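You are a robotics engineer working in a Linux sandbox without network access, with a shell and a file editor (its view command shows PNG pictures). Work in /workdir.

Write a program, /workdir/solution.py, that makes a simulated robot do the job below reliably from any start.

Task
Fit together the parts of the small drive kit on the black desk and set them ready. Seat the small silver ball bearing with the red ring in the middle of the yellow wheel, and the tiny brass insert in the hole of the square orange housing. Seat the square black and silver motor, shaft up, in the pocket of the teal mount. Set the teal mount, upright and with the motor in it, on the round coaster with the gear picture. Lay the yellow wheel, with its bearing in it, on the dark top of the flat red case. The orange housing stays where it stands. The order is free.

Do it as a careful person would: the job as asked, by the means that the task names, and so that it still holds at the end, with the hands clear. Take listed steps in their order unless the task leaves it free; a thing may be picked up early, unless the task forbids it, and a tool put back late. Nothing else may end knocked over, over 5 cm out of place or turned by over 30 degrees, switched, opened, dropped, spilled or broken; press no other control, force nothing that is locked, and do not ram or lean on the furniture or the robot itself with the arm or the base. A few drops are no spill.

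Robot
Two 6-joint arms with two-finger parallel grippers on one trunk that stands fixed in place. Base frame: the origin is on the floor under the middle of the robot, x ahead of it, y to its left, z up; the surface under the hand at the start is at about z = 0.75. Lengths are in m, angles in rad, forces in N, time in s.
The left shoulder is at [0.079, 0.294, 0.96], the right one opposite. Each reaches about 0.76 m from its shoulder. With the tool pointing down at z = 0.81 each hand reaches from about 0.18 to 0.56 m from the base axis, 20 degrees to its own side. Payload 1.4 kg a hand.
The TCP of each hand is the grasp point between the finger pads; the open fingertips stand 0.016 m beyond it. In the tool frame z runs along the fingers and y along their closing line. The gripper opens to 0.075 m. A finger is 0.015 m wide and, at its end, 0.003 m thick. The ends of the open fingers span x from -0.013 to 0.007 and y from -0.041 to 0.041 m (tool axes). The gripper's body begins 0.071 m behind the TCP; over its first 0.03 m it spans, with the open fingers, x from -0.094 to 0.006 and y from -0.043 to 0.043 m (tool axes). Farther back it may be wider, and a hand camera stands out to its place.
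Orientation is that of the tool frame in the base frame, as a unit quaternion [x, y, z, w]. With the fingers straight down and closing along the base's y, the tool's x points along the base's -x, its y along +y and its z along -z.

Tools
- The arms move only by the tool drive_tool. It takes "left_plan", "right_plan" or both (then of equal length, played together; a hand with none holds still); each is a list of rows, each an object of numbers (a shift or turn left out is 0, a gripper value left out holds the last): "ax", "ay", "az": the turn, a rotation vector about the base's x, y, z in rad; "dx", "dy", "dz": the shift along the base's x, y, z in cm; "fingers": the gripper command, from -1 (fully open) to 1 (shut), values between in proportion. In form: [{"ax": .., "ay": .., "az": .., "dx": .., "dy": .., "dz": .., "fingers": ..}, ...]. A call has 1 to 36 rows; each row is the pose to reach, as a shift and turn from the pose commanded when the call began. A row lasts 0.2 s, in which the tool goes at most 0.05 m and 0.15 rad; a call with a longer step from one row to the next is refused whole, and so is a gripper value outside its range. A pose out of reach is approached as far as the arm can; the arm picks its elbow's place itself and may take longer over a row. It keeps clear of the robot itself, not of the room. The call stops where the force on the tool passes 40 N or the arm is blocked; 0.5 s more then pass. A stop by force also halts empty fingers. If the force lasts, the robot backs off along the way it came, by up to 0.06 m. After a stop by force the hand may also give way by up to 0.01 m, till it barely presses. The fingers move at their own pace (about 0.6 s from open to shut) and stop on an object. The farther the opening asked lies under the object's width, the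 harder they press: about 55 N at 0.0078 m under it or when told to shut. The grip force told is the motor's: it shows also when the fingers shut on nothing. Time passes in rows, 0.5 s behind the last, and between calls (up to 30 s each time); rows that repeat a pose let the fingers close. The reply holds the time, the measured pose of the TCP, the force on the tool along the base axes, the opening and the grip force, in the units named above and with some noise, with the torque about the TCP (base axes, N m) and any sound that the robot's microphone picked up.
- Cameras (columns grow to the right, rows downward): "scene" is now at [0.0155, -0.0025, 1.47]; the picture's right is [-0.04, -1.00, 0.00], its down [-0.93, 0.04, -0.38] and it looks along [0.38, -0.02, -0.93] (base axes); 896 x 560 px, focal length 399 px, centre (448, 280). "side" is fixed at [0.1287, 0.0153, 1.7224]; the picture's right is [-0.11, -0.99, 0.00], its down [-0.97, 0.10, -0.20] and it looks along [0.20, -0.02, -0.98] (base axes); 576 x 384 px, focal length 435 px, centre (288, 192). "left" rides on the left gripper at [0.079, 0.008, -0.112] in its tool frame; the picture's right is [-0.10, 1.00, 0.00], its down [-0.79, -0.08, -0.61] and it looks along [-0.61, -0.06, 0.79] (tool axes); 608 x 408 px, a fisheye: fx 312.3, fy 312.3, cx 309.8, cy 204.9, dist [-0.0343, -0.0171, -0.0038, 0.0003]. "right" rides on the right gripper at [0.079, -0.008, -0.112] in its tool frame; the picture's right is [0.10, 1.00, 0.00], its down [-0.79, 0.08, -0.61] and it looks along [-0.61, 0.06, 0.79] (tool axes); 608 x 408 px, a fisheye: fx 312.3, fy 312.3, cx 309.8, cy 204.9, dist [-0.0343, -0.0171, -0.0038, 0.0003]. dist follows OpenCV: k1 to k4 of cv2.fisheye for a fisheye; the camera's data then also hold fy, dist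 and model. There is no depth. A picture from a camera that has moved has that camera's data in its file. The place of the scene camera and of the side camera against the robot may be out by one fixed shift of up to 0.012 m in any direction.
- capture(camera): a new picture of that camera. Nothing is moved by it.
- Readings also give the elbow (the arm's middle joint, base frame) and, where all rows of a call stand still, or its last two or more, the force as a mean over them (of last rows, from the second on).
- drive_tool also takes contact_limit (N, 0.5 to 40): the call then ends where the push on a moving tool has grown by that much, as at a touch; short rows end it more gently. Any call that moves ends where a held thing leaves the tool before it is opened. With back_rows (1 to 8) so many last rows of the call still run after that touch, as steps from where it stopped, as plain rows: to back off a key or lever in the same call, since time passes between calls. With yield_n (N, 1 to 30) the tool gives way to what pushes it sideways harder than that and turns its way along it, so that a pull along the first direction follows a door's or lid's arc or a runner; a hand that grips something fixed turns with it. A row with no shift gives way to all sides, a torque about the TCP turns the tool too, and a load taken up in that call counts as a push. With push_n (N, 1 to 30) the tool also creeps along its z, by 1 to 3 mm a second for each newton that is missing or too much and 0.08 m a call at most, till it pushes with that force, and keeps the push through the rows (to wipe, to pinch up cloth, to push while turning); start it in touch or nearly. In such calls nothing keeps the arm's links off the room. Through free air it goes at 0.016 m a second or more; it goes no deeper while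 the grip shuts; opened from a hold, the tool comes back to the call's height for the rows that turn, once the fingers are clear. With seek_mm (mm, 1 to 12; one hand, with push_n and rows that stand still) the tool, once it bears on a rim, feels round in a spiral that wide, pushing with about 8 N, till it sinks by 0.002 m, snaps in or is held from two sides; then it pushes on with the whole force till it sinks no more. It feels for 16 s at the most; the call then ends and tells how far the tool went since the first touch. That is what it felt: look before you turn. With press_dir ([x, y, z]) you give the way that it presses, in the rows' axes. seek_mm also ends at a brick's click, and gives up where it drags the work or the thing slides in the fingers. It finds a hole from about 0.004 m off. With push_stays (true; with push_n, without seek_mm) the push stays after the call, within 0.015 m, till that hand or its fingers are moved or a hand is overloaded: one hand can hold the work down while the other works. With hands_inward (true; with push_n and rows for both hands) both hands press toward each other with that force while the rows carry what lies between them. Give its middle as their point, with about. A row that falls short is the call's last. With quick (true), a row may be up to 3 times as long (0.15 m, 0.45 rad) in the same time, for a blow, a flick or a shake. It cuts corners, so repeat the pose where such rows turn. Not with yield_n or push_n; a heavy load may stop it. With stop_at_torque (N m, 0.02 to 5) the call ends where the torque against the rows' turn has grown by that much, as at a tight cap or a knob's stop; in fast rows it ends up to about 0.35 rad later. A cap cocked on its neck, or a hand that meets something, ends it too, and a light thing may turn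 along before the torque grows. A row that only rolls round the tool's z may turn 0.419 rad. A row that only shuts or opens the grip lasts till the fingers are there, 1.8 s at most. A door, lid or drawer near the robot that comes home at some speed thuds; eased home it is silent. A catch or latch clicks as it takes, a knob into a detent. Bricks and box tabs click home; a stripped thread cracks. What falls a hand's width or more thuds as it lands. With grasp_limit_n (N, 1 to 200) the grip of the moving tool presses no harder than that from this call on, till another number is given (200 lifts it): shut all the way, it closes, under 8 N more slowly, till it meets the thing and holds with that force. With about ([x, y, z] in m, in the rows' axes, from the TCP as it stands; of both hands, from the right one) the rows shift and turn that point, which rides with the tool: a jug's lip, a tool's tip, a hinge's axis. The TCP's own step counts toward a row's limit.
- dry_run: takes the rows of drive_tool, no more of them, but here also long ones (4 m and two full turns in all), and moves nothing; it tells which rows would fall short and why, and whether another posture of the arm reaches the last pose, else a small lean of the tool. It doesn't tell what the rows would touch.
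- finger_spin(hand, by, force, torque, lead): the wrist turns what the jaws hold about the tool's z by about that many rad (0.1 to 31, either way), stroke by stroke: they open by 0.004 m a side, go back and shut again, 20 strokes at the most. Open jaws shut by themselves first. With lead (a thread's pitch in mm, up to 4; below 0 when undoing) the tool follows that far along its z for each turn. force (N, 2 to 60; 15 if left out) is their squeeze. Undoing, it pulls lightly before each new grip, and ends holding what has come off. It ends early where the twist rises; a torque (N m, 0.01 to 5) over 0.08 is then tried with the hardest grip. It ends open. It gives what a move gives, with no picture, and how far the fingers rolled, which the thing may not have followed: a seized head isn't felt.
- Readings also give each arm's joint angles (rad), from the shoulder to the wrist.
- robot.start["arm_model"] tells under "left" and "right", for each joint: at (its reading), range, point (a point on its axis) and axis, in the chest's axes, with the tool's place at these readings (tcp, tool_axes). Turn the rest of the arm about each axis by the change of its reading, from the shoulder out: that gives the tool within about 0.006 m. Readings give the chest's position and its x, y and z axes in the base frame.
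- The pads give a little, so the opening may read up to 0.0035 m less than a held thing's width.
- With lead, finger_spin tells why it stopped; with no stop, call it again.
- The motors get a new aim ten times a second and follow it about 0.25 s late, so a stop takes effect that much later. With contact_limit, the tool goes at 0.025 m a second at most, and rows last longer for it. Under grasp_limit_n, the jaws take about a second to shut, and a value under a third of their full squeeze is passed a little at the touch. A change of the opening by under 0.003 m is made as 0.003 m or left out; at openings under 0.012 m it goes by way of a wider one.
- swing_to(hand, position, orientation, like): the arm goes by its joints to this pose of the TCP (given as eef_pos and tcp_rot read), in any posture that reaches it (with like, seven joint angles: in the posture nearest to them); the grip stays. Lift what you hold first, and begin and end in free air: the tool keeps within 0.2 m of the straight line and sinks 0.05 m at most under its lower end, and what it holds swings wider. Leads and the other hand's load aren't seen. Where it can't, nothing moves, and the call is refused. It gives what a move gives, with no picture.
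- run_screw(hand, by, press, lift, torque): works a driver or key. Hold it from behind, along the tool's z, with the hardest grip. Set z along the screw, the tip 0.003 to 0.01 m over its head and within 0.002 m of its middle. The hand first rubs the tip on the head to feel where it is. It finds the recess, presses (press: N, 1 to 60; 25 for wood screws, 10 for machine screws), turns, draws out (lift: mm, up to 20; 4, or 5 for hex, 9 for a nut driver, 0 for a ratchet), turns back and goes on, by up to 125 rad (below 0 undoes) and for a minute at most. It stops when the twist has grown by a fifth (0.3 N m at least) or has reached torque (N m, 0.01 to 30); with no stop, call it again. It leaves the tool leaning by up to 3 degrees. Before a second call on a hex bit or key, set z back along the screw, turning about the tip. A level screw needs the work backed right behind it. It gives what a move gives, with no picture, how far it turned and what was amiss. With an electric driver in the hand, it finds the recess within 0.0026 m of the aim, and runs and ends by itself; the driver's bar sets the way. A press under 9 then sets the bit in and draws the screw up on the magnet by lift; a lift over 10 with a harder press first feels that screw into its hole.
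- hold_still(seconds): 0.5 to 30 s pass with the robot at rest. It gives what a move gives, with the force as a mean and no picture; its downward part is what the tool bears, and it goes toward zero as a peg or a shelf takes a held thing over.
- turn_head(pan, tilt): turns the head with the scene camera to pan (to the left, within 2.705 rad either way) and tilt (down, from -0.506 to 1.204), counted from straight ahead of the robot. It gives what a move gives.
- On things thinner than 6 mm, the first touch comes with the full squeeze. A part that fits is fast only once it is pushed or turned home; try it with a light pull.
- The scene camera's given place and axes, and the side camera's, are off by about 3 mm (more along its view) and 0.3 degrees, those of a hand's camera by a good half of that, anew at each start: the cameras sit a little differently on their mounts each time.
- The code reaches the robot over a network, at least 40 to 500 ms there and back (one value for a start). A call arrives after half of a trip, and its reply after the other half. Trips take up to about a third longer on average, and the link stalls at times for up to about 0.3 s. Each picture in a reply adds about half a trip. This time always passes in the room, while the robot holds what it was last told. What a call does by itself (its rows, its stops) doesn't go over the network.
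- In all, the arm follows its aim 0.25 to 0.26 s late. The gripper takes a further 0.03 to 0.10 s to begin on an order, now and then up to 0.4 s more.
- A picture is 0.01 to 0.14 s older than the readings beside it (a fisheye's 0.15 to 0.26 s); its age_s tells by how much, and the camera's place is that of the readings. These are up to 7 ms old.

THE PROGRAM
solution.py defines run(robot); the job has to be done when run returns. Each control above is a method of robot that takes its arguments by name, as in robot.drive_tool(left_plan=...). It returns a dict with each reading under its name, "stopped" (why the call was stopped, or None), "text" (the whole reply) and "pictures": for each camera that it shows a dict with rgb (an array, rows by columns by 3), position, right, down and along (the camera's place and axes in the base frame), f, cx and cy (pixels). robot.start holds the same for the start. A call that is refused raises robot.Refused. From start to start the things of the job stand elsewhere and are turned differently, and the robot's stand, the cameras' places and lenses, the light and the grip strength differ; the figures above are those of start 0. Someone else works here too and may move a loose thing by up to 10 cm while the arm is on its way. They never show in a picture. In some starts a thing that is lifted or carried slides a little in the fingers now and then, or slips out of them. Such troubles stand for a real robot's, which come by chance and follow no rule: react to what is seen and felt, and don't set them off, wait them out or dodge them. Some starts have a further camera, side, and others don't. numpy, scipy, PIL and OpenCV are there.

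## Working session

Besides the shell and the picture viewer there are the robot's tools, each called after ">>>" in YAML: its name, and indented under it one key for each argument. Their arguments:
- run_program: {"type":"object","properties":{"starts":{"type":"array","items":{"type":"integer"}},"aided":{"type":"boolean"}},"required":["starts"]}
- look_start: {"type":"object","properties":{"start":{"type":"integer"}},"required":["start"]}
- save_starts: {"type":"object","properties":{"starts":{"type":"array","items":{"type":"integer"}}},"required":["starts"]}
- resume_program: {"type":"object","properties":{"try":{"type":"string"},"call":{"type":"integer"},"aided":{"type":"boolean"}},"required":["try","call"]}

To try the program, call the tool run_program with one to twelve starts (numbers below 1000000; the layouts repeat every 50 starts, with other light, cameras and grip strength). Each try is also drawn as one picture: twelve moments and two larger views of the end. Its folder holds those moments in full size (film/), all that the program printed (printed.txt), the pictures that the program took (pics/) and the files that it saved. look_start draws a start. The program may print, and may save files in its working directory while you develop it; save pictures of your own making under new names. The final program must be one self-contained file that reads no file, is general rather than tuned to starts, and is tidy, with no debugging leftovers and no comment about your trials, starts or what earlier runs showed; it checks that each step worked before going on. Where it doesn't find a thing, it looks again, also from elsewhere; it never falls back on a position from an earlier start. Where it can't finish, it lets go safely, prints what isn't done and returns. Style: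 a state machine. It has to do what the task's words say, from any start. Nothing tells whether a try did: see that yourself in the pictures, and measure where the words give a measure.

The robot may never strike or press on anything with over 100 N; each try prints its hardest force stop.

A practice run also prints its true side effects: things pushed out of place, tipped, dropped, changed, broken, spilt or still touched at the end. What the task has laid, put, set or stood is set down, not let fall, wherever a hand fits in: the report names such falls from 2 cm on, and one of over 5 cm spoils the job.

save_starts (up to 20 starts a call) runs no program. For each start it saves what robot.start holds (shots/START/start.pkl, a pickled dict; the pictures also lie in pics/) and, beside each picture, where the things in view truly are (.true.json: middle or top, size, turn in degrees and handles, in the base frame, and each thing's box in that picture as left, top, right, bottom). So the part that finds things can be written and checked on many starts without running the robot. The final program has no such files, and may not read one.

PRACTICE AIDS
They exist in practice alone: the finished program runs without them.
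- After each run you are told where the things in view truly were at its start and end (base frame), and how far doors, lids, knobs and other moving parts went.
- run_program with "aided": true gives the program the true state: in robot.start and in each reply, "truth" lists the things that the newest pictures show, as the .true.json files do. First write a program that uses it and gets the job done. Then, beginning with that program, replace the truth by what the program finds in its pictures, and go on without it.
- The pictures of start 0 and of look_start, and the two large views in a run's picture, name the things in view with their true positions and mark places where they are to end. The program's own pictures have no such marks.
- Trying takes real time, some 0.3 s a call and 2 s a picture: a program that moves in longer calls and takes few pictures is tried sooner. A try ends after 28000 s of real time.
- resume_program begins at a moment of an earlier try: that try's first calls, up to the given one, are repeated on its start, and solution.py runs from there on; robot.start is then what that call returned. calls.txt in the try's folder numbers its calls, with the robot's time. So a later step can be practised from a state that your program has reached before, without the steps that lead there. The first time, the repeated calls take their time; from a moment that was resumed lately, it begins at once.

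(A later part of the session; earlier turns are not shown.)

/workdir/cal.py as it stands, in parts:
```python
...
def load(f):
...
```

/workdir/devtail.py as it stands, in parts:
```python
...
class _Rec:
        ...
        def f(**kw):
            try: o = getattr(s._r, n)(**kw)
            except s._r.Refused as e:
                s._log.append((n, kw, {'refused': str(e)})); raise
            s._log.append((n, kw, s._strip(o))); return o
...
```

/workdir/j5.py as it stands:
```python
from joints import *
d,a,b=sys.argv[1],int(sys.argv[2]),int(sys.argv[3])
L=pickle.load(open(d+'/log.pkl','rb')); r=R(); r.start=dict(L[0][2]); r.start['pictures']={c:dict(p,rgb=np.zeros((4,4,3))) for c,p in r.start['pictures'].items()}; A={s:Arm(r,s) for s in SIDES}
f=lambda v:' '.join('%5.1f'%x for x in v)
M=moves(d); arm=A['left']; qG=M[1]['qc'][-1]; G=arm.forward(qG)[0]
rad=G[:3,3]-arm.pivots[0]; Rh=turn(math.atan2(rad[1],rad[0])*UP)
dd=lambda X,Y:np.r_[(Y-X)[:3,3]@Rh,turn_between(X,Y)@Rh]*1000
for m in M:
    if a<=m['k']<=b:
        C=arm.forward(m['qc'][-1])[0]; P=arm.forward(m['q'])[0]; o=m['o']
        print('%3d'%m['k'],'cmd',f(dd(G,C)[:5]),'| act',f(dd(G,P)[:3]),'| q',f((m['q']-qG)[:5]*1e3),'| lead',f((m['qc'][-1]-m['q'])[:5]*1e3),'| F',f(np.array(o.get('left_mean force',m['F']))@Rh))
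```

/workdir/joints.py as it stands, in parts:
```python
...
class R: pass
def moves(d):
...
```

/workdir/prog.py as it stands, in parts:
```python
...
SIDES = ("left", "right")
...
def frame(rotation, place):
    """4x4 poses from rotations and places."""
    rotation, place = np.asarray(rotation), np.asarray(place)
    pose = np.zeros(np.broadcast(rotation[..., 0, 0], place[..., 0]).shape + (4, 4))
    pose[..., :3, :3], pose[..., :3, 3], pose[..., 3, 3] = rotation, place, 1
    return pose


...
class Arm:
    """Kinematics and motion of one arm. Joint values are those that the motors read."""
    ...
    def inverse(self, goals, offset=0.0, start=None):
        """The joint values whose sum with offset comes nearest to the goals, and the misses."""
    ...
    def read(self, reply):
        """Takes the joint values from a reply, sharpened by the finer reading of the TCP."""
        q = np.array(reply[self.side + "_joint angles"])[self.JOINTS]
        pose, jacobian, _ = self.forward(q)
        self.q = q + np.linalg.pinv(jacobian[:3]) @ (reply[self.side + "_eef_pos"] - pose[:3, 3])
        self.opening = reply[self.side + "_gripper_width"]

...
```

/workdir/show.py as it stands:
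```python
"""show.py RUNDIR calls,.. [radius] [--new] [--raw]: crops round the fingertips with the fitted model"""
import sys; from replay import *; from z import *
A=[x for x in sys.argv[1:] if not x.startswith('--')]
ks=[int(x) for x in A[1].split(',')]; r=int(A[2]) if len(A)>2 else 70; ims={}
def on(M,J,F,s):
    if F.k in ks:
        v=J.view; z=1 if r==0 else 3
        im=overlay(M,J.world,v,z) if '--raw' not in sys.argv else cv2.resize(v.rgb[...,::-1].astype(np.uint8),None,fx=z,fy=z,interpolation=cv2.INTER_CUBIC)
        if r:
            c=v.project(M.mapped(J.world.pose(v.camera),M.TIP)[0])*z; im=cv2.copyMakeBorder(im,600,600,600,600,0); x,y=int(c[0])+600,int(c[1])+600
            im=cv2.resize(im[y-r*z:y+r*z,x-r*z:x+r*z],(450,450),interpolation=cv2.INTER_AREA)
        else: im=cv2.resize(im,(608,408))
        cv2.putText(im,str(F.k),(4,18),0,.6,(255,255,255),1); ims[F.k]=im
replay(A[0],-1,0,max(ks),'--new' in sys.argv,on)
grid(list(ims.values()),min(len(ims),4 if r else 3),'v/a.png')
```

```bash
cd /workdir && export OMP_NUM_THREADS=1 OPENBLAS_NUM_THREADS=1 && sed -i "s/qG=M\[1\]/qG=M[int(sys.argv[4]) if len(sys.argv)>4 else 1]/" j5.py && timeout 200 python j5.py runs/009_start0 1 105 0
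```

```text
  1 cmd   0.0   0.0   0.0   0.0   0.0 | act  -1.4  -0.7   4.3 | q   3.0 -14.7   7.5   2.6   4.9 | lead  -3.0  14.7  -7.5  -2.6  -4.9 | F  -6.3  -0.0  -0.8
  2 cmd   0.2   0.0  -0.0  -0.0  -0.0 | act  -1.3  -0.3   4.2 | q   2.0 -14.4   7.3   2.2   4.9 | lead  -2.0  15.6  -9.3  -1.4  -4.9 | F  -6.3  -0.3  -0.7
  3 cmd   0.5   0.0  -0.0  -0.0  -0.0 | act  -1.2   0.1   3.7 | q   1.2 -12.6   6.3   2.3   5.3 | lead  -1.2  14.9 -10.3  -0.6  -5.3 | F  -5.0  -0.4  -0.2
  4 cmd   0.7   0.0  -0.0  -0.0  -0.0 | act  -1.1   0.1   3.7 | q   1.4 -12.5   6.1   2.1   5.2 | lead  -1.4  16.0 -12.2   0.5  -5.2 | F  -4.8  -0.5  -0.2
  5 cmd   1.0   0.0  -0.0  -0.0  -0.0 | act  -0.1   0.2   3.2 | q   1.2  -7.3  -0.8   4.0   5.3 | lead  -1.2  12.0  -7.3  -0.6  -5.3 | F  -5.3  -0.5  -0.5
  6 cmd   1.2   0.0  -0.0  -0.0  -0.0 | act  -0.0   0.3   3.2 | q   1.0  -7.3  -1.0   3.8   5.4 | lead  -1.0  13.1  -9.1   0.5  -5.4 | F  -5.0  -0.4  -0.5
  7 cmd   1.5   0.0  -0.0  -0.0  -0.0 | act   0.1   0.3   3.2 | q   1.0  -7.2  -1.1   3.6   5.4 | lead  -1.0  14.1 -11.0   1.6  -5.4 | F  -5.0  -0.4  -0.2
  8 cmd   1.7   0.0  -0.0  -0.0  -0.0 | act   0.2  -0.1   3.1 | q   1.8  -6.0  -2.7   4.5   5.0 | lead  -1.8  14.1 -11.4   1.5  -5.0 | F  -6.1  -0.3  -0.5
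  9 cmd   2.0   0.0  -0.0  -0.0  -0.0 | act   0.3  -0.1   3.1 | q   1.8  -5.9  -2.9   4.3   5.0 | lead  -1.8  15.2 -13.2   2.6  -5.0 | F  -5.6  -0.2  -0.7
 10 cmd   2.2   0.0  -0.0  -0.0  -0.0 | act   1.6  -0.1   2.9 | q   1.8  -0.9 -11.0   6.3   5.0 | lead  -1.8  11.4  -7.2   1.4  -5.0 | F  -4.0  -0.1  -0.3
 11 cmd   2.5   0.0  -0.0  -0.0  -0.0 | act   1.6   0.2   2.9 | q   1.2  -0.9 -11.0   6.3   5.3 | lead  -1.2  12.5  -9.3   2.3  -5.3 | F  -3.3  -0.4   0.1
 12 cmd   2.7   0.0  -0.0  -0.0  -0.0 | act   1.6   0.3   2.8 | q   1.0  -0.7 -10.9   6.2   5.4 | lead  -1.0  13.5 -11.4   3.3  -5.4 | F  -3.2  -0.2   0.1
 13 cmd   3.0   0.0  -0.0  -0.0  -0.0 | act   1.9   0.0   3.0 | q   1.6   2.2 -16.5  10.3   5.1 | lead  -1.6  11.8  -7.8   0.1  -5.1 | F  -6.4  -0.1  -1.1
 14 cmd   2.7   0.0  -0.0  -0.0  -0.0 | act   2.0   0.0   3.0 | q   1.6   2.2 -16.7  10.1   5.1 | lead  -1.6  10.5  -5.6  -0.6  -5.1 | F  -5.9  -0.0  -0.6
 15 cmd   2.5   0.0  -0.0  -0.0  -0.0 | act   2.1   0.4   3.0 | q   0.8   2.3 -16.9   9.9   5.5 | lead  -0.8   9.3  -3.4  -1.2  -5.5 | F  -2.5  -0.6   0.1
 16 cmd   2.2   0.0  -0.0  -0.0  -0.0 | act   2.1   0.4   2.9 | q   0.8   2.5 -16.8   9.7   5.5 | lead  -0.8   7.9  -1.4  -2.0  -5.5 | F  -2.7  -0.1   0.2
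 17 cmd   2.0   0.0  -0.0  -0.0  -0.0 | act   2.1   0.4   2.9 | q   0.5   2.5 -16.8   9.7   4.8 | lead  -0.5   6.7   0.7  -2.8  -4.8 | F  -2.7  -0.2   0.2
 18 cmd   1.7   0.0  -0.0  -0.0  -0.0 | act   2.4   0.1   2.7 | q   1.4   2.7 -16.5   8.0   5.2 | lead  -1.4   5.4   2.4  -2.0  -5.2 | F   1.4   0.1   1.2
 19 cmd   1.5   0.0  -0.0  -0.0  -0.0 | act   2.4   0.1   2.7 | q   1.4   2.7 -16.5   8.0   5.2 | lead  -1.4   4.3   4.4  -2.9  -5.2 | F   1.0  -0.1   0.7
 20 cmd   1.2   0.0  -0.0  -0.0  -0.0 | act   2.3   0.5   2.6 | q   0.4   2.8 -16.3   8.1   4.8 | lead  -0.4   2.9   6.2  -3.9  -4.8 | F   0.5  -0.4   0.9
 21 cmd   1.0   0.0  -0.0  -0.0  -0.0 | act   1.2   0.3   1.9 | q   0.9   2.3 -11.9   7.9   4.6 | lead  -0.9   2.3   3.8  -4.5  -4.6 | F   3.2  -0.2   1.2
 22 cmd   0.7   0.0  -0.0  -0.0  -0.0 | act   1.1   0.3   1.9 | q   0.9   2.2 -11.7   8.1   4.6 | lead  -0.9   1.3   5.7  -5.5  -4.6 | F   2.7  -0.1   0.8
 23 cmd   0.5   0.0  -0.0  -0.0  -0.0 | act   1.1   0.3   1.8 | q   0.9   2.4 -11.7   8.0   4.6 | lead  -0.9  -0.1   7.6  -6.3  -4.6 | F   2.4  -0.3   0.9
 24 cmd   0.2   0.0  -0.0  -0.0  -0.0 | act   1.0   0.3   1.7 | q   0.9   2.6 -11.5   8.1   4.6 | lead  -0.9  -1.4   9.4  -7.3  -4.6 | F   2.4   0.0   1.0
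 25 cmd  -0.0   0.0  -0.0   0.0  -0.0 | act   0.9   0.2   1.7 | q   1.4   2.5 -11.3   8.4   5.2 | lead  -1.4  -2.5  11.3  -8.4  -5.2 | F   3.0  -0.4   0.9
 26 cmd  -0.3  -0.0  -0.0   0.0  -0.0 | act   0.8   0.2   1.7 | q   1.4   1.9 -10.2   7.8   5.2 | lead  -1.4  -3.0  12.2  -8.6  -5.2 | F   2.8  -0.3   0.9
 27 cmd  -0.5  -0.0  -0.0   0.0  -0.0 | act   0.8   0.2   1.6 | q   1.4   2.1 -10.2   7.6   5.2 | lead  -1.4  -4.4  14.2  -9.3  -5.2 | F   2.7  -0.1   0.6
 28 cmd  -0.8  -0.0  -0.0   0.0  -0.0 | act   0.7   0.2   1.1 | q   1.4   2.1  -8.1   5.7   5.2 | lead  -1.4  -5.6  14.1  -8.3  -5.2 | F   3.7  -0.1   0.7
 29 cmd  -1.0  -0.0  -0.0   0.0  -0.0 | act  -1.3  -0.0  -1.2 | q   1.8   1.5   3.2   1.1   5.0 | lead  -1.8  -6.1   4.8  -4.5  -5.0 | F   4.0  -0.2   0.3
 30 cmd  -1.3  -0.0  -0.0   0.0  -0.0 | act  -1.2   0.5  -1.3 | q   0.4   1.3   3.9  -0.0   4.8 | lead  -0.4  -7.0   6.0  -4.2  -4.8 | F   4.0  -0.4   0.7
 31 cmd  -1.5  -0.0  -0.0   0.0  -0.0 | act  -1.2   0.5  -1.3 | q   0.4   0.8   4.7  -0.8   4.8 | lead  -0.4  -7.6   7.2  -4.3  -4.8 | F   3.6  -0.1   0.6
 32 cmd  -1.8  -0.0  -0.0   0.0  -0.0 | act  -1.3   0.5  -1.3 | q   0.4   0.7   4.9  -0.6   4.8 | lead  -0.4  -8.7   9.0  -5.3  -4.8 | F   3.8   0.0   0.5
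 33 cmd  -2.0  -0.0  -0.0   0.0  -0.0 | act  -1.3   0.5  -1.3 | q   0.4   0.7   4.9  -0.6   4.8 | lead  -0.4  -9.8  11.0  -6.2  -4.8 | F   3.6   0.1   0.4
 34 cmd  -2.3  -0.0  -0.0   0.0  -0.0 | act  -2.5   0.5  -2.7 | q   0.4  -0.2  12.7  -4.3   4.8 | lead  -0.4 -10.1   5.2  -3.3  -4.8 | F   5.6  -0.1   0.5
 35 cmd  -2.5  -0.0  -0.0   0.0  -0.0 | act  -2.6   0.5  -2.7 | q   0.4  -0.3  12.9  -4.1   4.8 | lead  -0.4 -11.2   7.0  -4.4  -4.8 | F   4.5  -0.1   0.2
 36 cmd  -2.8  -0.0  -0.0   0.0  -0.0 | act  -2.6   0.5  -2.7 | q   0.4  -0.3  12.9  -4.1   4.8 | lead  -0.4 -12.3   8.9  -5.2  -4.8 | F   4.2  -0.0   0.0
 37 cmd  -3.0  -0.0  -0.0   0.0  -0.0 | act  -2.8   0.7  -2.8 | q  -0.7  -0.8  14.2  -4.6   3.2 | lead   0.7 -12.9   9.5  -5.4  -3.2 | F   5.6  -0.5   0.2
 38 cmd  -2.8  -0.0  -0.0   0.0  -0.0 | act  -2.8   0.5  -2.8 | q  -0.2  -0.5  13.8  -4.2   3.0 | lead   0.2 -12.0   8.0  -5.0  -3.0 | F   1.9  -0.2  -0.1
 39 cmd  -2.5  -0.0  -0.0   0.0  -0.0 | act  -2.8   0.5  -2.7 | q  -0.2  -0.8  13.8  -4.1   3.0 | lead   0.2 -10.7   6.1  -4.3  -3.0 | F   2.4  -0.1   0.0
 40 cmd  -2.3  -0.0  -0.0   0.0  -0.0 | act  -2.8   0.5  -2.7 | q  -0.2  -0.8  13.8  -4.1   3.0 | lead   0.2  -9.5   4.1  -3.5  -3.0 | F   2.3  -0.2  -0.1
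 41 cmd  -2.0  -0.0  -0.0   0.0  -0.0 | act  -2.5   0.3  -2.8 | q   0.5  -1.1  14.5  -6.1   3.6 | lead  -0.5  -8.0   1.4  -0.6  -3.6 | F   2.8  -0.1   0.2
 42 cmd  -1.8  -0.0  -0.0   0.0  -0.0 | act  -2.6   0.3  -2.7 | q   0.5  -1.4  14.7  -5.8   3.6 | lead  -0.5  -6.6  -0.7  -0.2  -3.6 | F   2.9   0.2   0.2
 43 cmd  -1.5  -0.0  -0.0   0.0  -0.0 | act  -2.6   0.3  -2.7 | q   0.5  -1.4  14.7  -5.8   3.6 | lead  -0.5  -5.5  -2.7   0.7  -3.6 | F   2.7  -0.0   0.0
 44 cmd  -1.3  -0.0  -0.0   0.0  -0.0 | act  -2.6   0.3  -2.7 | q   0.5  -1.4  14.7  -5.8   3.6 | lead  -0.5  -4.3  -4.7   1.5  -3.6 | F   2.6  -0.1   0.1
 45 cmd  -1.0  -0.0  -0.0   0.0  -0.0 | act  -2.6   0.8  -2.6 | q  -0.9  -1.1  13.8  -4.9   3.3 | lead   0.9  -3.5  -5.8   1.5  -3.3 | F   0.7  -0.0  -0.5
 46 cmd  -0.8  -0.0  -0.0   0.0  -0.0 | act  -2.7   0.4  -2.5 | q  -0.0  -1.1  13.5  -4.1   3.0 | lead   0.0  -2.3  -7.5   1.6  -3.0 | F  -2.7   0.0  -1.2
 47 cmd  -0.5  -0.0  -0.0   0.0  -0.0 | act  -2.5   0.8  -2.5 | q  -0.9  -1.0  13.2  -4.6   3.3 | lead   0.9  -1.3  -9.2   2.9  -3.3 | F  -1.5  -0.3  -0.6
 48 cmd  -0.3  -0.0  -0.0   0.0  -0.0 | act  -2.5   0.8  -2.4 | q  -0.9  -1.2  13.1  -4.4   3.3 | lead   0.9   0.1 -11.1   3.6  -3.3 | F  -1.5  -0.0  -1.1
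 49 cmd  -0.0   0.0  -0.0   0.0  -0.0 | act  -2.4   0.8  -2.3 | q  -0.9  -1.4  12.9  -4.6   3.3 | lead   0.9   1.4 -12.9   4.6  -3.3 | F  -1.3  -0.1  -0.6
 50 cmd  -0.0   0.0  -0.0  -0.0   1.5 | act  -2.3   0.8  -2.3 | q  -0.9  -1.3  12.8  -4.8   3.3 | lead   0.9   3.0 -15.5   7.3  -3.3 | F  -1.2  -0.3  -0.9
 51 cmd  -0.0   0.0  -0.0  -0.0   3.0 | act  -2.3   0.8  -2.2 | q  -0.9  -1.0  11.8  -3.8   3.3 | lead   0.9   4.4 -17.3   8.9  -3.3 | F  -1.3  -0.3  -0.7
 52 cmd  -0.0   0.0  -0.0  -0.0   4.5 | act  -2.2   0.8  -2.2 | q  -0.9  -0.9  11.7  -4.1   3.3 | lead   0.9   6.1 -19.8  11.6  -3.3 | F  -1.1  -0.1  -0.5
 53 cmd  -0.0   0.0  -0.0  -0.0   6.0 | act  -2.1   0.6  -2.3 | q  -0.5  -0.6  11.5  -4.4   3.1 | lead   0.5   7.5 -22.4  14.5  -3.1 | F  -1.0  -0.4  -0.7
 54 cmd  -0.0   0.0  -0.0  -0.0   7.5 | act  -1.1   0.5   1.5 | q   0.4   0.9  -6.5  11.8   4.8 | lead  -0.4   7.6  -7.1   0.7  -4.8 | F  -6.0  -0.0  -1.1
 55 cmd  -0.0  -0.0  -0.0  -0.0   9.0 | act  -1.0   0.5   1.5 | q   0.4   1.0  -6.7  11.6   4.8 | lead  -0.4   9.3  -9.6   3.5  -4.8 | F  -4.5   0.1  -0.8
 56 cmd  -0.0  -0.0  -0.0  -0.0  10.5 | act  -0.9   0.5   1.6 | q   0.4   0.8  -6.9  11.4   4.8 | lead  -0.4  11.2 -12.2   6.1  -4.8 | F  -4.4  -0.1  -0.9
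 57 cmd  -0.0  -0.0  -0.0  -0.0  12.0 | act  -1.3  -0.0   2.5 | q   0.4   2.9 -13.5  19.9   1.8 | lead  -0.5  10.8  -8.4   0.2  -1.8 | F  -6.9  -0.1  -0.7
 58 cmd  -0.0  -0.0  -0.0  -0.0  13.5 | act  -1.2  -0.0   2.5 | q   0.4   3.0 -13.6  19.6   1.8 | lead  -0.5  12.5 -10.9   3.0  -1.8 | F  -6.1   0.0  -0.7
 59 cmd  -0.0  -0.0  -0.0  -0.0  15.0 | act  -1.1  -0.0   2.6 | q   0.4   2.8 -13.8  19.5   1.8 | lead  -0.5  14.4 -13.5   5.6  -1.8 | F  -5.8  -0.2  -0.4
 60 cmd  -0.0  -0.0  -0.0  -0.0  16.5 | act  -1.0  -0.0   2.6 | q   0.4   3.2 -14.5  19.7   1.8 | lead  -0.5  15.8 -15.6   7.9  -1.8 | F  -5.6  -0.2  -0.5
 61 cmd  -0.0  -0.0  -0.0  -0.0  18.0 | act  -0.5   0.2   1.8 | q   0.0   9.6 -21.8  23.7   1.9 | lead  -0.0  11.1 -11.0   6.4  -1.9 | F  -3.1   0.1  -0.1
 62 cmd  -0.0  -0.0  -0.0  -0.0  19.5 | act  -0.4   0.2   1.8 | q   0.0   9.6 -22.0  23.5   1.9 | lead  -0.0  12.8 -13.6   9.2  -1.9 | F  -3.2   0.1  -0.2
 63 cmd  -0.0  -0.0  -0.0  -0.0  21.0 | act  -0.4   0.2   1.8 | q   0.0   9.6 -22.0  23.5   1.9 | lead  -0.0  14.6 -16.4  11.7  -1.9 | F  -3.0  -0.5   0.0
 64 cmd  -0.0  -0.0  -0.0  -0.0  19.5 | act  -0.4   0.3   1.8 | q  -0.2   9.6 -22.0  23.5   2.0 | lead   0.2  12.8 -13.6   9.2  -2.0 | F  -3.0  -0.0   0.1
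 65 cmd  -0.0  -0.0  -0.0  -0.0  18.0 | act  -0.3   0.3   1.7 | q  -0.2   9.9 -22.1  23.1   2.0 | lead   0.2  10.8 -10.7   7.0  -2.0 | F  -2.9  -0.2  -0.1
 66 cmd  -0.0  -0.0  -0.0  -0.0  16.5 | act  -0.3   0.3   1.7 | q  -0.2   9.9 -22.1  23.1   2.0 | lead   0.2   9.0  -7.9   4.5  -2.0 | F  -2.7   0.1   0.1
 67 cmd  -0.0  -0.0  -0.0  -0.0  15.0 | act  -0.3  -0.2   1.7 | q   1.2   9.9 -22.1  23.1   2.3 | lead  -1.2   7.3  -5.2   2.0  -2.3 | F  -4.4   0.3  -0.5
 68 cmd  -0.0  -0.0  -0.0  -0.0  13.5 | act  -0.2  -0.3   1.7 | q   1.4  10.6 -23.2  23.7   2.2 | lead  -1.4   4.9  -1.3  -1.1  -2.2 | F  -3.6   0.3  -0.4
 69 cmd  -0.0  -0.0  -0.0  -0.0  12.0 | act  -0.2   0.0   1.7 | q   0.4  10.6 -23.2  23.7   1.8 | lead  -0.4   3.2   1.4  -3.6  -1.8 | F  -4.1   0.0  -0.2
 70 cmd  -0.0   0.0  -0.0  -0.0  10.5 | act   0.8   0.1   1.7 | q   0.2   9.3 -22.0  18.6   1.9 | lead  -0.2   2.7   3.0  -1.1  -1.9 | F   1.8  -0.1   0.7
 71 cmd  -0.0  -0.0  -0.0  -0.0   9.0 | act   0.7   0.1   1.6 | q   0.2   9.5 -21.8  18.8   1.9 | lead  -0.2   0.8   5.5  -3.7  -1.9 | F   1.0  -0.0   0.9
 72 cmd  -0.0  -0.0  -0.0  -0.0   7.5 | act   0.6   0.1   1.6 | q   0.2   9.4 -21.7  19.0   1.9 | lead  -0.2  -0.9   8.1  -6.5  -1.9 | F   1.3   0.0   0.8
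 73 cmd  -0.0   0.0  -0.0  -0.0   6.0 | act   0.6   0.1   1.5 | q   0.2   9.7 -21.6  18.9   1.9 | lead  -0.2  -2.8  10.8  -8.9  -1.9 | F   1.1  -0.0   0.6
 74 cmd  -0.0   0.0  -0.0  -0.0   4.5 | act   0.2  -0.4  -0.4 | q   1.6   9.6 -13.9  11.6   2.1 | lead  -1.6  -4.5   5.7  -4.1  -2.1 | F   3.3   0.2   0.6
 75 cmd  -0.0   0.0  -0.0  -0.0   3.0 | act   0.2  -0.1  -0.4 | q   1.0   9.6 -13.9  11.6   2.4 | lead  -1.0  -6.2   8.5  -6.6  -2.4 | F   0.5  -0.1   0.3
 76 cmd  -0.0   0.0  -0.0  -0.0   1.5 | act   0.1  -0.1  -0.4 | q   1.0   9.6 -13.7  11.9   2.4 | lead  -1.0  -7.9  11.0  -9.4  -2.4 | F   0.4  -0.0   0.2
 77 cmd  -0.0   0.0  -0.0   0.0  -0.0 | act   0.1  -0.2  -2.9 | q   0.9   8.4  -2.1  -1.1   1.6 | lead  -0.9  -8.4   2.1   1.1  -1.6 | F   4.3  -0.2   0.2
 78 cmd  -0.0   0.0  -0.0   0.0  -1.5 | act  -0.0  -0.1  -2.8 | q   0.7   8.1  -2.0  -0.8   1.7 | lead  -0.7  -9.8   4.7  -1.7  -1.7 | F   3.6  -0.1   0.0
 79 cmd  -0.0   0.0  -0.0   0.0  -3.0 | act  -0.0  -0.1  -2.8 | q   0.7   8.1  -2.0  -0.8   1.7 | lead  -0.7 -11.5   7.4  -4.2  -1.7 | F   3.5  -0.2  -0.0
 80 cmd  -0.0   0.0  -0.0   0.0  -4.5 | act  -0.0  -0.1  -2.8 | q   0.7   8.1  -2.0  -0.8   1.7 | lead  -0.7 -13.2  10.1  -6.7  -1.7 | F   3.4   0.0  -0.2
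 81 cmd  -0.0   0.0  -0.0   0.0  -6.0 | act  -0.1  -0.1  -2.7 | q   0.7   7.3  -1.0  -1.2   1.7 | lead  -0.7 -14.1  11.7  -8.7  -1.7 | F   3.1   0.1  -0.1
 82 cmd  -0.0   0.0  -0.0   0.0  -7.5 | act   0.0  -0.6  -3.0 | q   2.0   7.5  -0.2  -2.6   2.0 | lead  -2.0 -16.0  13.7  -9.8  -2.0 | F   6.2   0.1   0.2
 83 cmd  -0.0   0.0  -0.0   0.0  -9.0 | act  -0.1  -0.4  -3.0 | q   1.6   7.4  -0.0  -2.4   2.1 | lead  -1.6 -17.6  16.2 -12.6  -2.1 | F   5.4  -0.2   0.5
 84 cmd  -0.0   0.0  -0.0   0.0 -10.5 | act  -1.2  -0.0  -4.0 | q   0.4  -2.3  20.2 -17.7   1.8 | lead  -0.4  -9.5  -1.4   0.2  -1.8 | F   6.0   0.1  -0.0
 85 cmd  -0.0   0.0  -0.0   0.0 -12.0 | act  -1.3  -0.0  -4.0 | q   0.4  -2.4  20.3 -17.4   1.8 | lead  -0.4 -11.1   1.1  -2.5  -1.8 | F   5.5   0.2  -0.1
 86 cmd  -0.0   0.0  -0.0   0.0 -13.5 | act  -1.3  -0.0  -3.9 | q   0.4  -2.6  20.3 -17.3   1.8 | lead  -0.4 -12.6   3.8  -5.1  -1.8 | F   5.0  -0.1  -0.1
 87 cmd  -0.0   0.0  -0.0   0.0 -15.0 | act  -1.3   0.1  -3.9 | q   0.2  -2.1  19.5 -16.6   1.9 | lead  -0.2 -14.8   7.3  -8.3  -1.8 | F   1.8  -0.1  -0.6
 88 cmd  -0.0   0.0  -0.0   0.0 -16.5 | act  -1.3   0.1  -3.8 | q   0.2  -2.9  20.3 -17.2   1.9 | lead  -0.2 -15.7   9.2 -10.2  -1.8 | F   2.1   0.0  -0.5
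 89 cmd  -0.0   0.0  -0.0   0.0 -18.0 | act  -0.3   0.1  -4.3 | q   0.2  -3.0  21.7 -23.0   1.9 | lead  -0.2 -17.3  10.4  -6.8  -1.8 | F   5.8  -0.1  -0.2
 90 cmd  -0.0   0.0  -0.0   0.0 -19.5 | act  -0.4   0.1  -4.3 | q   0.2  -3.0  21.9 -22.8   1.9 | lead  -0.2 -18.9  12.8  -9.5  -1.8 | F   5.2  -0.0  -0.0
 91 cmd  -0.0   0.0  -0.0   0.0 -21.0 | act  -0.4   0.1  -4.2 | q   0.2  -3.3  21.9 -22.7   1.9 | lead  -0.2 -20.3  15.5 -12.1  -1.8 | F   4.9  -0.1  -0.0
 92 cmd  -0.0   0.0  -0.0   0.0 -19.5 | act  -0.4   0.1  -4.2 | q   0.2  -3.3  21.9 -22.7   1.9 | lead  -0.2 -18.6  12.9  -9.7  -1.8 | F   4.9   0.0   0.1
 93 cmd  -0.0   0.0  -0.0   0.0 -18.0 | act  -0.5   0.1  -4.2 | q   0.2  -3.3  22.0 -22.4   1.9 | lead  -0.2 -16.9  10.0  -7.4  -1.8 | F   4.6   0.1  -0.2
 94 cmd  -0.0   0.0  -0.0   0.0 -16.5 | act  -0.5   0.1  -4.1 | q   0.2  -3.6  22.0 -22.3   1.9 | lead  -0.2 -15.0   7.4  -5.1  -1.8 | F   4.6  -0.2   0.0
 95 cmd  -0.0   0.0  -0.0   0.0 -15.0 | act  -0.5   0.1  -4.1 | q   0.2  -3.7  22.3 -22.6   1.9 | lead  -0.2 -13.2   4.5  -2.3  -1.8 | F   4.2   0.4  -0.3
 96 cmd  -0.0   0.0  -0.0   0.0 -13.5 | act  -0.6   0.1  -4.0 | q   0.2  -4.6  23.3 -23.0   1.9 | lead  -0.2 -10.6   0.8   0.6  -1.8 | F   4.2  -0.1  -0.2
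 97 cmd  -0.0   0.0  -0.0   0.0 -12.0 | act  -0.6   0.1  -4.0 | q   0.2  -4.6  23.3 -23.0   1.9 | lead  -0.2  -9.0  -1.8   3.1  -1.8 | F   4.6   0.2  -0.3
 98 cmd  -0.0   0.0  -0.0   0.0 -10.5 | act  -0.8   0.2  -3.9 | q   0.0  -4.1  22.3 -21.2   1.9 | lead  -0.0  -7.7  -3.5   3.8  -1.9 | F   0.7   0.2  -0.8
 99 cmd  -0.0   0.0  -0.0   0.0  -9.0 | act  -0.8   0.2  -3.8 | q   0.0  -4.4  22.3 -21.1   1.9 | lead  -0.0  -5.8  -6.2   6.1  -1.9 | F   1.4  -0.1  -0.7
100 cmd  -0.0   0.0  -0.0   0.0  -7.5 | act  -1.2  -0.3  -1.6 | q   1.4  -4.0  13.5  -9.2   2.2 | lead  -1.4  -4.5  -0.0  -3.3  -2.2 | F   0.6   0.1  -0.6
101 cmd  -0.0   0.0  -0.0   0.0  -6.0 | act  -1.1  -0.3  -1.6 | q   1.4  -4.0  13.3  -9.4   2.2 | lead  -1.4  -2.8  -2.5  -0.5  -2.2 | F   1.0   0.1  -0.2
102 cmd  -0.0   0.0  -0.0   0.0  -4.5 | act  -1.2  -0.1  -1.5 | q   1.0  -4.3  13.5  -9.1   2.4 | lead  -1.0  -0.8  -5.4   1.6  -2.4 | F   2.2  -0.0  -0.1
103 cmd  -0.0   0.0  -0.0   0.0  -3.0 | act  -1.6  -0.1  -0.7 | q   0.7  -3.0   8.6  -2.2   1.7 | lead  -0.7  -0.4  -3.2  -2.8  -1.7 | F  -4.0  -0.1  -1.1
104 cmd  -0.0   0.0  -0.0   0.0  -1.5 | act  -1.5  -0.1  -0.6 | q   0.7  -3.1   8.4  -2.3   1.7 | lead  -0.7   1.4  -5.7  -0.2  -1.7 | F  -3.4   0.1  -0.9
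105 cmd  -0.0   0.0  -0.0   0.0  -0.0 | act  -1.4  -0.1  -0.6 | q   0.7  -2.5   7.3  -1.7   1.7 | lead  -0.7   2.5  -7.3   1.7  -1.7 | F  -3.2   0.1  -0.6
```

```bash
cd /workdir && export OMP_NUM_THREADS=1 OPENBLAS_NUM_THREADS=1
cat > j6.py <<'E'
from joints import *
import glob
for d in sorted(glob.glob('runs/005_*'))+['runs/007_start0','runs/007_start6']:
    rows={'left':[],'right':[]}
    if '005' in d:
        L=pickle.load(open(d+'/log.pkl','rb')); r=R(); r.start=L[0]['o']; A={s:Arm(r,s) for s in SIDES}
        for e in L:
            if e['kind']=='go':
                a=A[e['h']]; q0=a.q; a.read(e['o']); qc=a.inverse(frame(e['R'],e['p']),start=a.q)[0]; rows[e['h']].append((a.q-q0,qc-a.q))
        del L
    else:
        for m in moves(d): rows[m['s']].append((m['q']-m['q0'],m['qc'][-1]-m['q']))
    for s in rows:
        D=np.array(rows[s]); t=''
        for j in range(6):
            for sg in (1,-1):
                x=D[D[:,0,j]*sg>.025,1,j]*1e3
                t+=' %5.1f(%3.1f)'%(np.median(x),x.std()) if len(x) else '     -     '
            t+=' |'
        print(d[5:].ljust(12),s[0],t)
E
timeout 500 python j6.py
```

```text
005_start10  l    3.1(1.2)  -2.5(2.0) |   5.9(4.5) -13.0(4.2) |   7.7(5.2)  -3.7(10.4) |   0.2(3.0)  -7.4(6.3) |   3.7(1.9)  -1.7(2.6) |   6.7(5.2)  -2.9(2.1) |
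005_start10  r    2.7(2.2)  -3.8(2.8) |  16.6(4.5) -12.8(10.9) |   2.0(9.4) -12.8(7.9) |   6.0(4.6)  -4.1(6.6) |   3.4(0.6)  -6.6(4.3) |   1.5(3.1)  -5.7(3.1) |
005_start16  l   -0.8(4.1)  -3.3(2.5) |  12.6(3.1)  -8.5(7.5) |  -0.7(7.5) -17.5(7.8) |   7.7(7.7)  -0.7(4.0) |   4.5(1.0)  -5.1(1.2) |   2.0(5.9)  -4.4(3.6) |
005_start16  r    5.1(3.2)  -2.3(4.6) |   8.7(10.1)  -6.9(9.8) |   1.3(13.7)  -6.3(20.2) |  -0.0(11.1)  -5.6(6.6) |   6.2(2.6)  -5.6(5.8) |   1.8(3.8)  -6.1(5.2) |
005_start23  l    2.2(3.5)  -3.0(2.1) |  10.2(6.8) -13.4(8.7) |  10.7(9.5)  -6.1(11.9) |   2.5(7.3)  -8.8(6.3) |   3.6(1.7)  -3.4(2.0) |   3.3(3.0)  -6.3(3.3) |
005_start23  r    4.5(1.2)  -4.7(1.9) |  12.8(5.0) -10.9(9.4) |   1.8(6.4)  -2.7(7.7) |   4.1(3.9)  -0.8(4.9) |   7.8(2.1)  -4.0(4.0) |   6.0(1.5)  -7.1(2.8) |
005_start29  l    3.0(1.3)  -4.6(3.0) |  14.1(4.0) -11.0(3.7) |  -2.0(4.9) -14.8(5.9) |   8.3(4.7)   1.0(6.2) |   6.8(2.8)  -1.7(5.0) |   6.3(4.4)  -6.2(4.0) |
005_start29  r   -0.4(2.6)  -1.6(2.2) |  11.2(3.9) -10.4(8.5) |  -4.7(5.2)  -9.6(3.3) |   4.4(3.0)  -0.8(3.6) |   4.7(1.3)  -5.6(1.3) |   5.6(4.0)  -4.4(2.7) |
005_start3   l    2.2(2.3)  -1.0(2.4) |   9.2(5.3)  -8.4(6.3) |   5.1(6.2)  -4.4(10.7) |   2.2(6.5)  -7.8(3.4) |   6.3(2.8)  -1.6(1.2) |   8.0(4.5)  -4.5(2.9) |
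005_start3   r    3.1(2.3)  -2.1(2.8) |  10.0(3.5) -11.9(9.8) |   4.8(7.5)  -4.9(6.5) |   3.9(4.1)  -4.0(3.3) |   3.5(2.3)  -4.2(2.1) |   2.9(3.0)  -5.2(3.1) |
005_start5   l    3.1(1.8)  -2.6(1.9) |   8.7(4.7)  -8.6(12.4) |   4.4(11.8)  -2.4(13.3) |   0.2(7.6)  -4.6(5.0) |   8.9(2.8)  -1.9(3.6) |   5.4(2.1)  -4.0(1.5) |
005_start5   r    2.5(1.3)  -2.7(1.5) |  13.3(2.6)  -8.5(9.8) |   6.4(8.4)  -8.7(4.2) |   2.5(3.7)  -5.4(4.1) |   5.6(2.6)  -3.1(6.0) |   4.9(2.4)  -5.9(1.9) |
007_start0   l    3.9(2.2)  -4.4(1.6) |   8.8(4.2) -16.0(5.6) |   2.3(4.6)  -7.6(8.0) |   5.6(3.3)  -5.8(4.8) |   6.3(0.0)  -4.4(3.7) |   2.8(3.7)  -3.4(3.1) |
007_start0   r    5.3(1.1)  -3.3(2.1) |   6.5(5.1) -13.0(5.9) |   4.9(5.2) -10.3(5.8) |   8.8(5.2)  -6.1(5.0) |     -          -      |   7.1(4.6)  -8.4(1.5) |
007_start6   l    6.8(2.1)  -2.4(3.5) |  10.3(4.0) -11.4(4.0) |   4.3(2.5)  -7.8(4.5) |   4.9(4.0)  -3.4(3.4) |   8.6(0.7)  -4.2(1.4) |   6.5(3.3)  -2.5(2.7) |
007_start6   r    2.1(1.4)  -6.0(1.6) |   6.9(3.5) -12.8(5.5) |   7.6(3.6)  -9.8(7.5) |  13.8(7.3)  -5.6(6.6) |     -          -      |   2.7(2.9)  -4.9(2.6) |
```

```bash
cd /workdir && export OMP_NUM_THREADS=1 OPENBLAS_NUM_THREADS=1 && timeout 500 python show.py runs/007_start0 27,29,31,34,43,50,54,57 45 --raw && echo ok
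```

```text
ok
```

View /workdir/v/a.png

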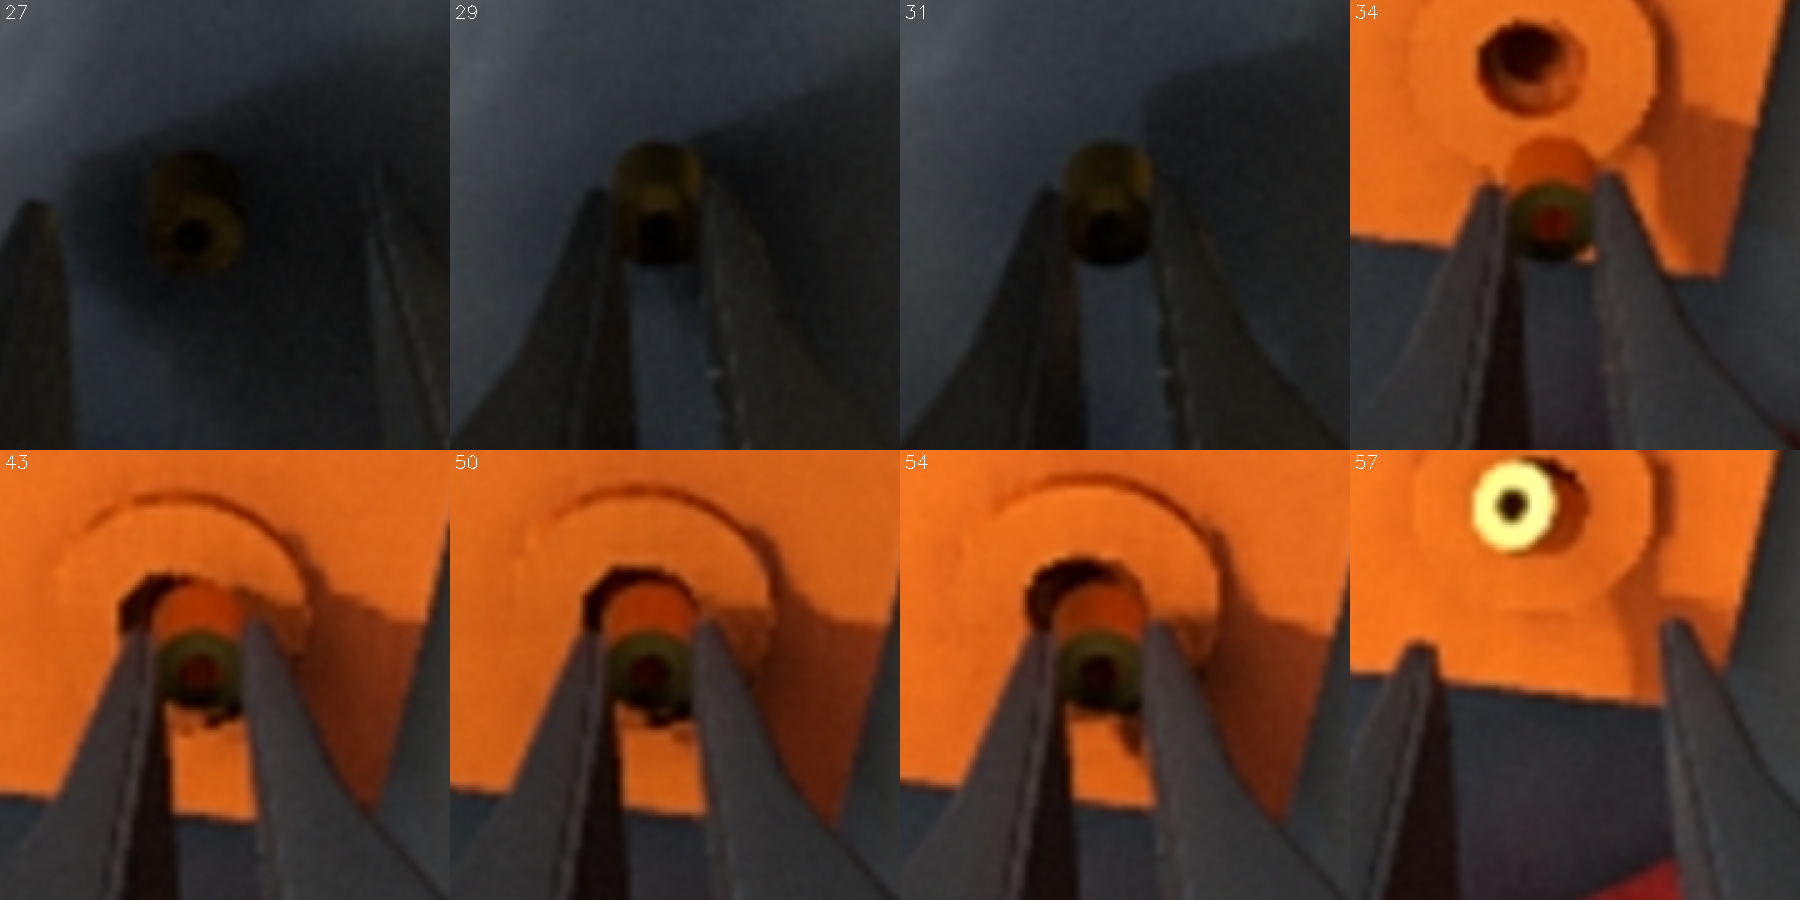

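```bash
cd /workdir && export OMP_NUM_THREADS=1 OPENBLAS_NUM_THREADS=1 && timeout 500 python replay.py runs/007_start0 1 58 200 | cut -c1-200
```

```text
   60 scene coa mou whe hou cas mot bea
[60 t=81] choose insert 
[60 t=81] approach bearing ('left', 0.0, -30.0, -45.0, 0.17)
   62 left mou hou mot bea | tip-part [ 1.4 -4.9 83.1] fs [ 4.  -2.2 -3.9]
   64 left mou mot bea | tip-part [-1.3  0.6 37.3] fs [ 4.  -2.2 -3.9]
   66 left mou mot bea | tip-part [-0.1  1.  12.9] fs [ 4.  -2.2 -3.9]
   73 left mou mot bea | tip-part [1.  0.6 4.2] fs [ 4.  -2.2 -3.9]
   80 left mou mot bea | tip-part [1.1 0.9 4. ] fs [ 4.  -2.2 -3.9]
   87 left mou mot bea | tip-part [1.1 0.9 3.8] fs [ 4.  -2.2 -3.9]
[93 t=121] grasp bearing 
   95 left mou mot bea | tip-part [ 1.8 -0.4  4. ] fs [ 4.  -2.2 -3.9]
[95 t=122] carry bearing 
   97 left mot bea | part-host [-147.1   57.2    2.9] lean [ 2.2 -0. ] inhand [ 3.3 -0.2 20.1] w 20.4 TRUE [-146.6   56.9    6. ]
[100 t=131] align bearing 
   101 left whe hou cas !MOT bea | part-host [-2.2 -7.1 24. ] lean [0.5 1.1] inhand [ 3.4 -0.3 20. ] w 20.4 TRUE [-2.1 -6.4 27. ]
   104 left whe hou cas !MOT bea | part-host [ 0.7 -2.7 23.6] lean [-0.1 -0. ] inhand [ 3.4 -0.4 19.9] w 20.4 TRUE [ 1.4 -2.8 27. ]
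   111 left whe hou cas !MOT bea | part-host [-1.2  0.9 17.6] lean [ 0.2 -0.2] inhand [ 3.5 -0.4 19.8] w 20.4 TRUE [-0.7  2.1 21. ]
   118 left mou whe hou cas !MOT bea | part-host [ 2.5  0.5 17.5] lean [-0.2  0.1] inhand [ 3.5 -0.4 19.8] w 20.4 TRUE [ 2.8  1.4 21. ]
   125 left mou whe hou cas !MOT bea | part-host [ 1.6  0.7 19.8] lean [-0.4  0.2] inhand [ 3.5 -0.4 19.7] w 20.4 TRUE [ 2.8  1.4 23. ]
   132 left whe hou cas !MOT bea | part-host [ 0.3 -0.1 18.2] lean [-0.3  0.6] inhand [ 3.5 -0.4 19.7] w 20.4 TRUE [ 0.7  0.7 22. ]
[132 t=165] lower bearing 
   134 left whe hou cas !MOT bea | part-host [-1.2 -0.4 16.2] lean [-0.1  0.8] inhand [ 3.6 -0.4 19.6] w 20.4 TRUE [-0.7  0.7 20. ]
   136 left whe hou cas !MOT bea | part-host [-1.3 -0.4 16.2] lean [-0.1  0.8] inhand [ 3.6 -0.4 19.6] w 20.4 TRUE [-0.7  0.7 20. ]
[136 t=168] release bearing 
   139 left whe hou cas !MOT | part-host [-2.4 -1.7  9.5] lean [0. 0.] TRUE [-0.  -1.4 16. ]
[139 t=172] survey bearing 
   142 scene coa mou whe hou cas mot
[142 t=178] choose bearing 
[142 t=178] approach motor ('right', 0.0, 50.0, 353.0, 0.22)
   144 right mou mot | tip-part [-4.7 -4.2 81.4] fs [ 0.8 -2.2  0.8]
   146 right mou mot | tip-part [ 0.3  0.1 68.8] fs [ 0.9 -2.2  0.7]
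   148 right mou mot | tip-part [ 0.5  0.2 42.3] fs [ 1.  -2.2  0.7]
   151 right mou mot | tip-part [ 0.3 -0.5 23.3] fs [ 1.  -2.1  0.6]
[151 t=190] grasp motor 
   153 right mou mot | tip-part [-0.7 -1.2 22.3] fs [ 1.1 -2.1  0.4]
[153 t=192] carry motor 
   155 right mou mot | part-host [-83.5 106.9  14.1] lean [-0.3 -0.9] inhand [ 0.6  1.1 38.1] w 41.9 TRUE [-85.  106.2  43. ]
[157 t=201] align motor 
   158 right coa mou whe hou cas mot | part-host [ 2.2 -0.3 41.4] lean [-0.6 -0.3] inhand [ 0.7  1.  38. ] w 41.9 TRUE [ 2.1 -0.7 71. ]
   160 right coa mou whe hou cas mot | part-host [ 0.2 -0.6 32.4] lean [0.  0.1] inhand [ 0.7  1.  38. ] w 41.9 TRUE [ 0.1 -1.  62. ]
   165 right coa mou whe hou cas mot | part-host [-0.3  0.2 27.6] lean [ 0.2 -0.2] inhand [ 0.7  0.9 38. ] w 41.9 TRUE [ 0.  0. 58.]
[165 t=208] lower motor 
   167 right coa mou whe cas mot | part-host [-0.3  0.   5.4] lean [ 0.1 -0.3] inhand [ 0.6  0.9 38.1] w 41.9 TRUE [ 0.  0. 35.]
   169 right coa mou whe cas mot | part-host [-0.1  0.1  5.4] lean [ 0.1 -0.4] inhand [ 0.6  0.9 38.1] w 41.9 TRUE [ 0.  0. 35.]
[169 t=213] release motor 
   172 right coa mou whe hou cas mot | part-host [0.7 0.1 4.7] lean [-0.7 -0.1] TRUE [ 0.  0. 35.]
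[172 t=217] survey motor 
   175 scene coa mou whe hou cas mot
[175 t=223] choose motor 
[175 t=223] approach wheel ('left', 34.0, -45.0, 0.0, 0.76)
   177 left coa mou whe hou cas mot | tip-part [-5.   1.3 85.3] fs [ 4.  -2.2 -3.9]
   179 left coa mou whe hou cas mot | tip-part [ 2.6  0.8 50.5] fs [ 4.  -2.2 -3.9]
   186 left coa mou whe hou cas | tip-part [-1.6 -1.8 22.7] fs [ 4.  -2.2 -3.9]
   190 left coa mou whe hou cas | tip-part [0.8 0.6 6. ] fs [ 4.  -2.2 -3.9]
[190 t=243] grasp wheel 
   192 left coa mou whe hou cas | tip-part [ 0.5 -0.1  6.1] fs [ 4.  -2.2 -3.9]
[192 t=245] carry wheel 
   194 left coa mou whe hou cas | part-host [ -61.8 -143.3   13.1] lean [-0.6 -0.4] inhand [ 5.7 -0.4 20.7] w 42.7 TRUE [ -60.6 -143.3   22. ]
[196 t=254] align wheel 
   197 left coa whe cas | part-host [-0.2 -1.7 37.4] lean [-0.2  0.2] inhand [ 5.9 -0.5 20.5] w 42.7 TRUE [-1. -1. 45.]
   199 left coa whe cas | part-host [-0.2 -0.6 27.7] lean [-0.   0.3] inhand [ 6.  -0.5 20.4] w 42.7 TRUE [-1.  0. 36.]
```

```bash
cd /workdir && export OMP_NUM_THREADS=1 OPENBLAS_NUM_THREADS=1 && timeout 500 python show.py runs/007_start0 87,97,101,132,136,139,165,172 70 --raw && echo ok
```

```text
ok
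```

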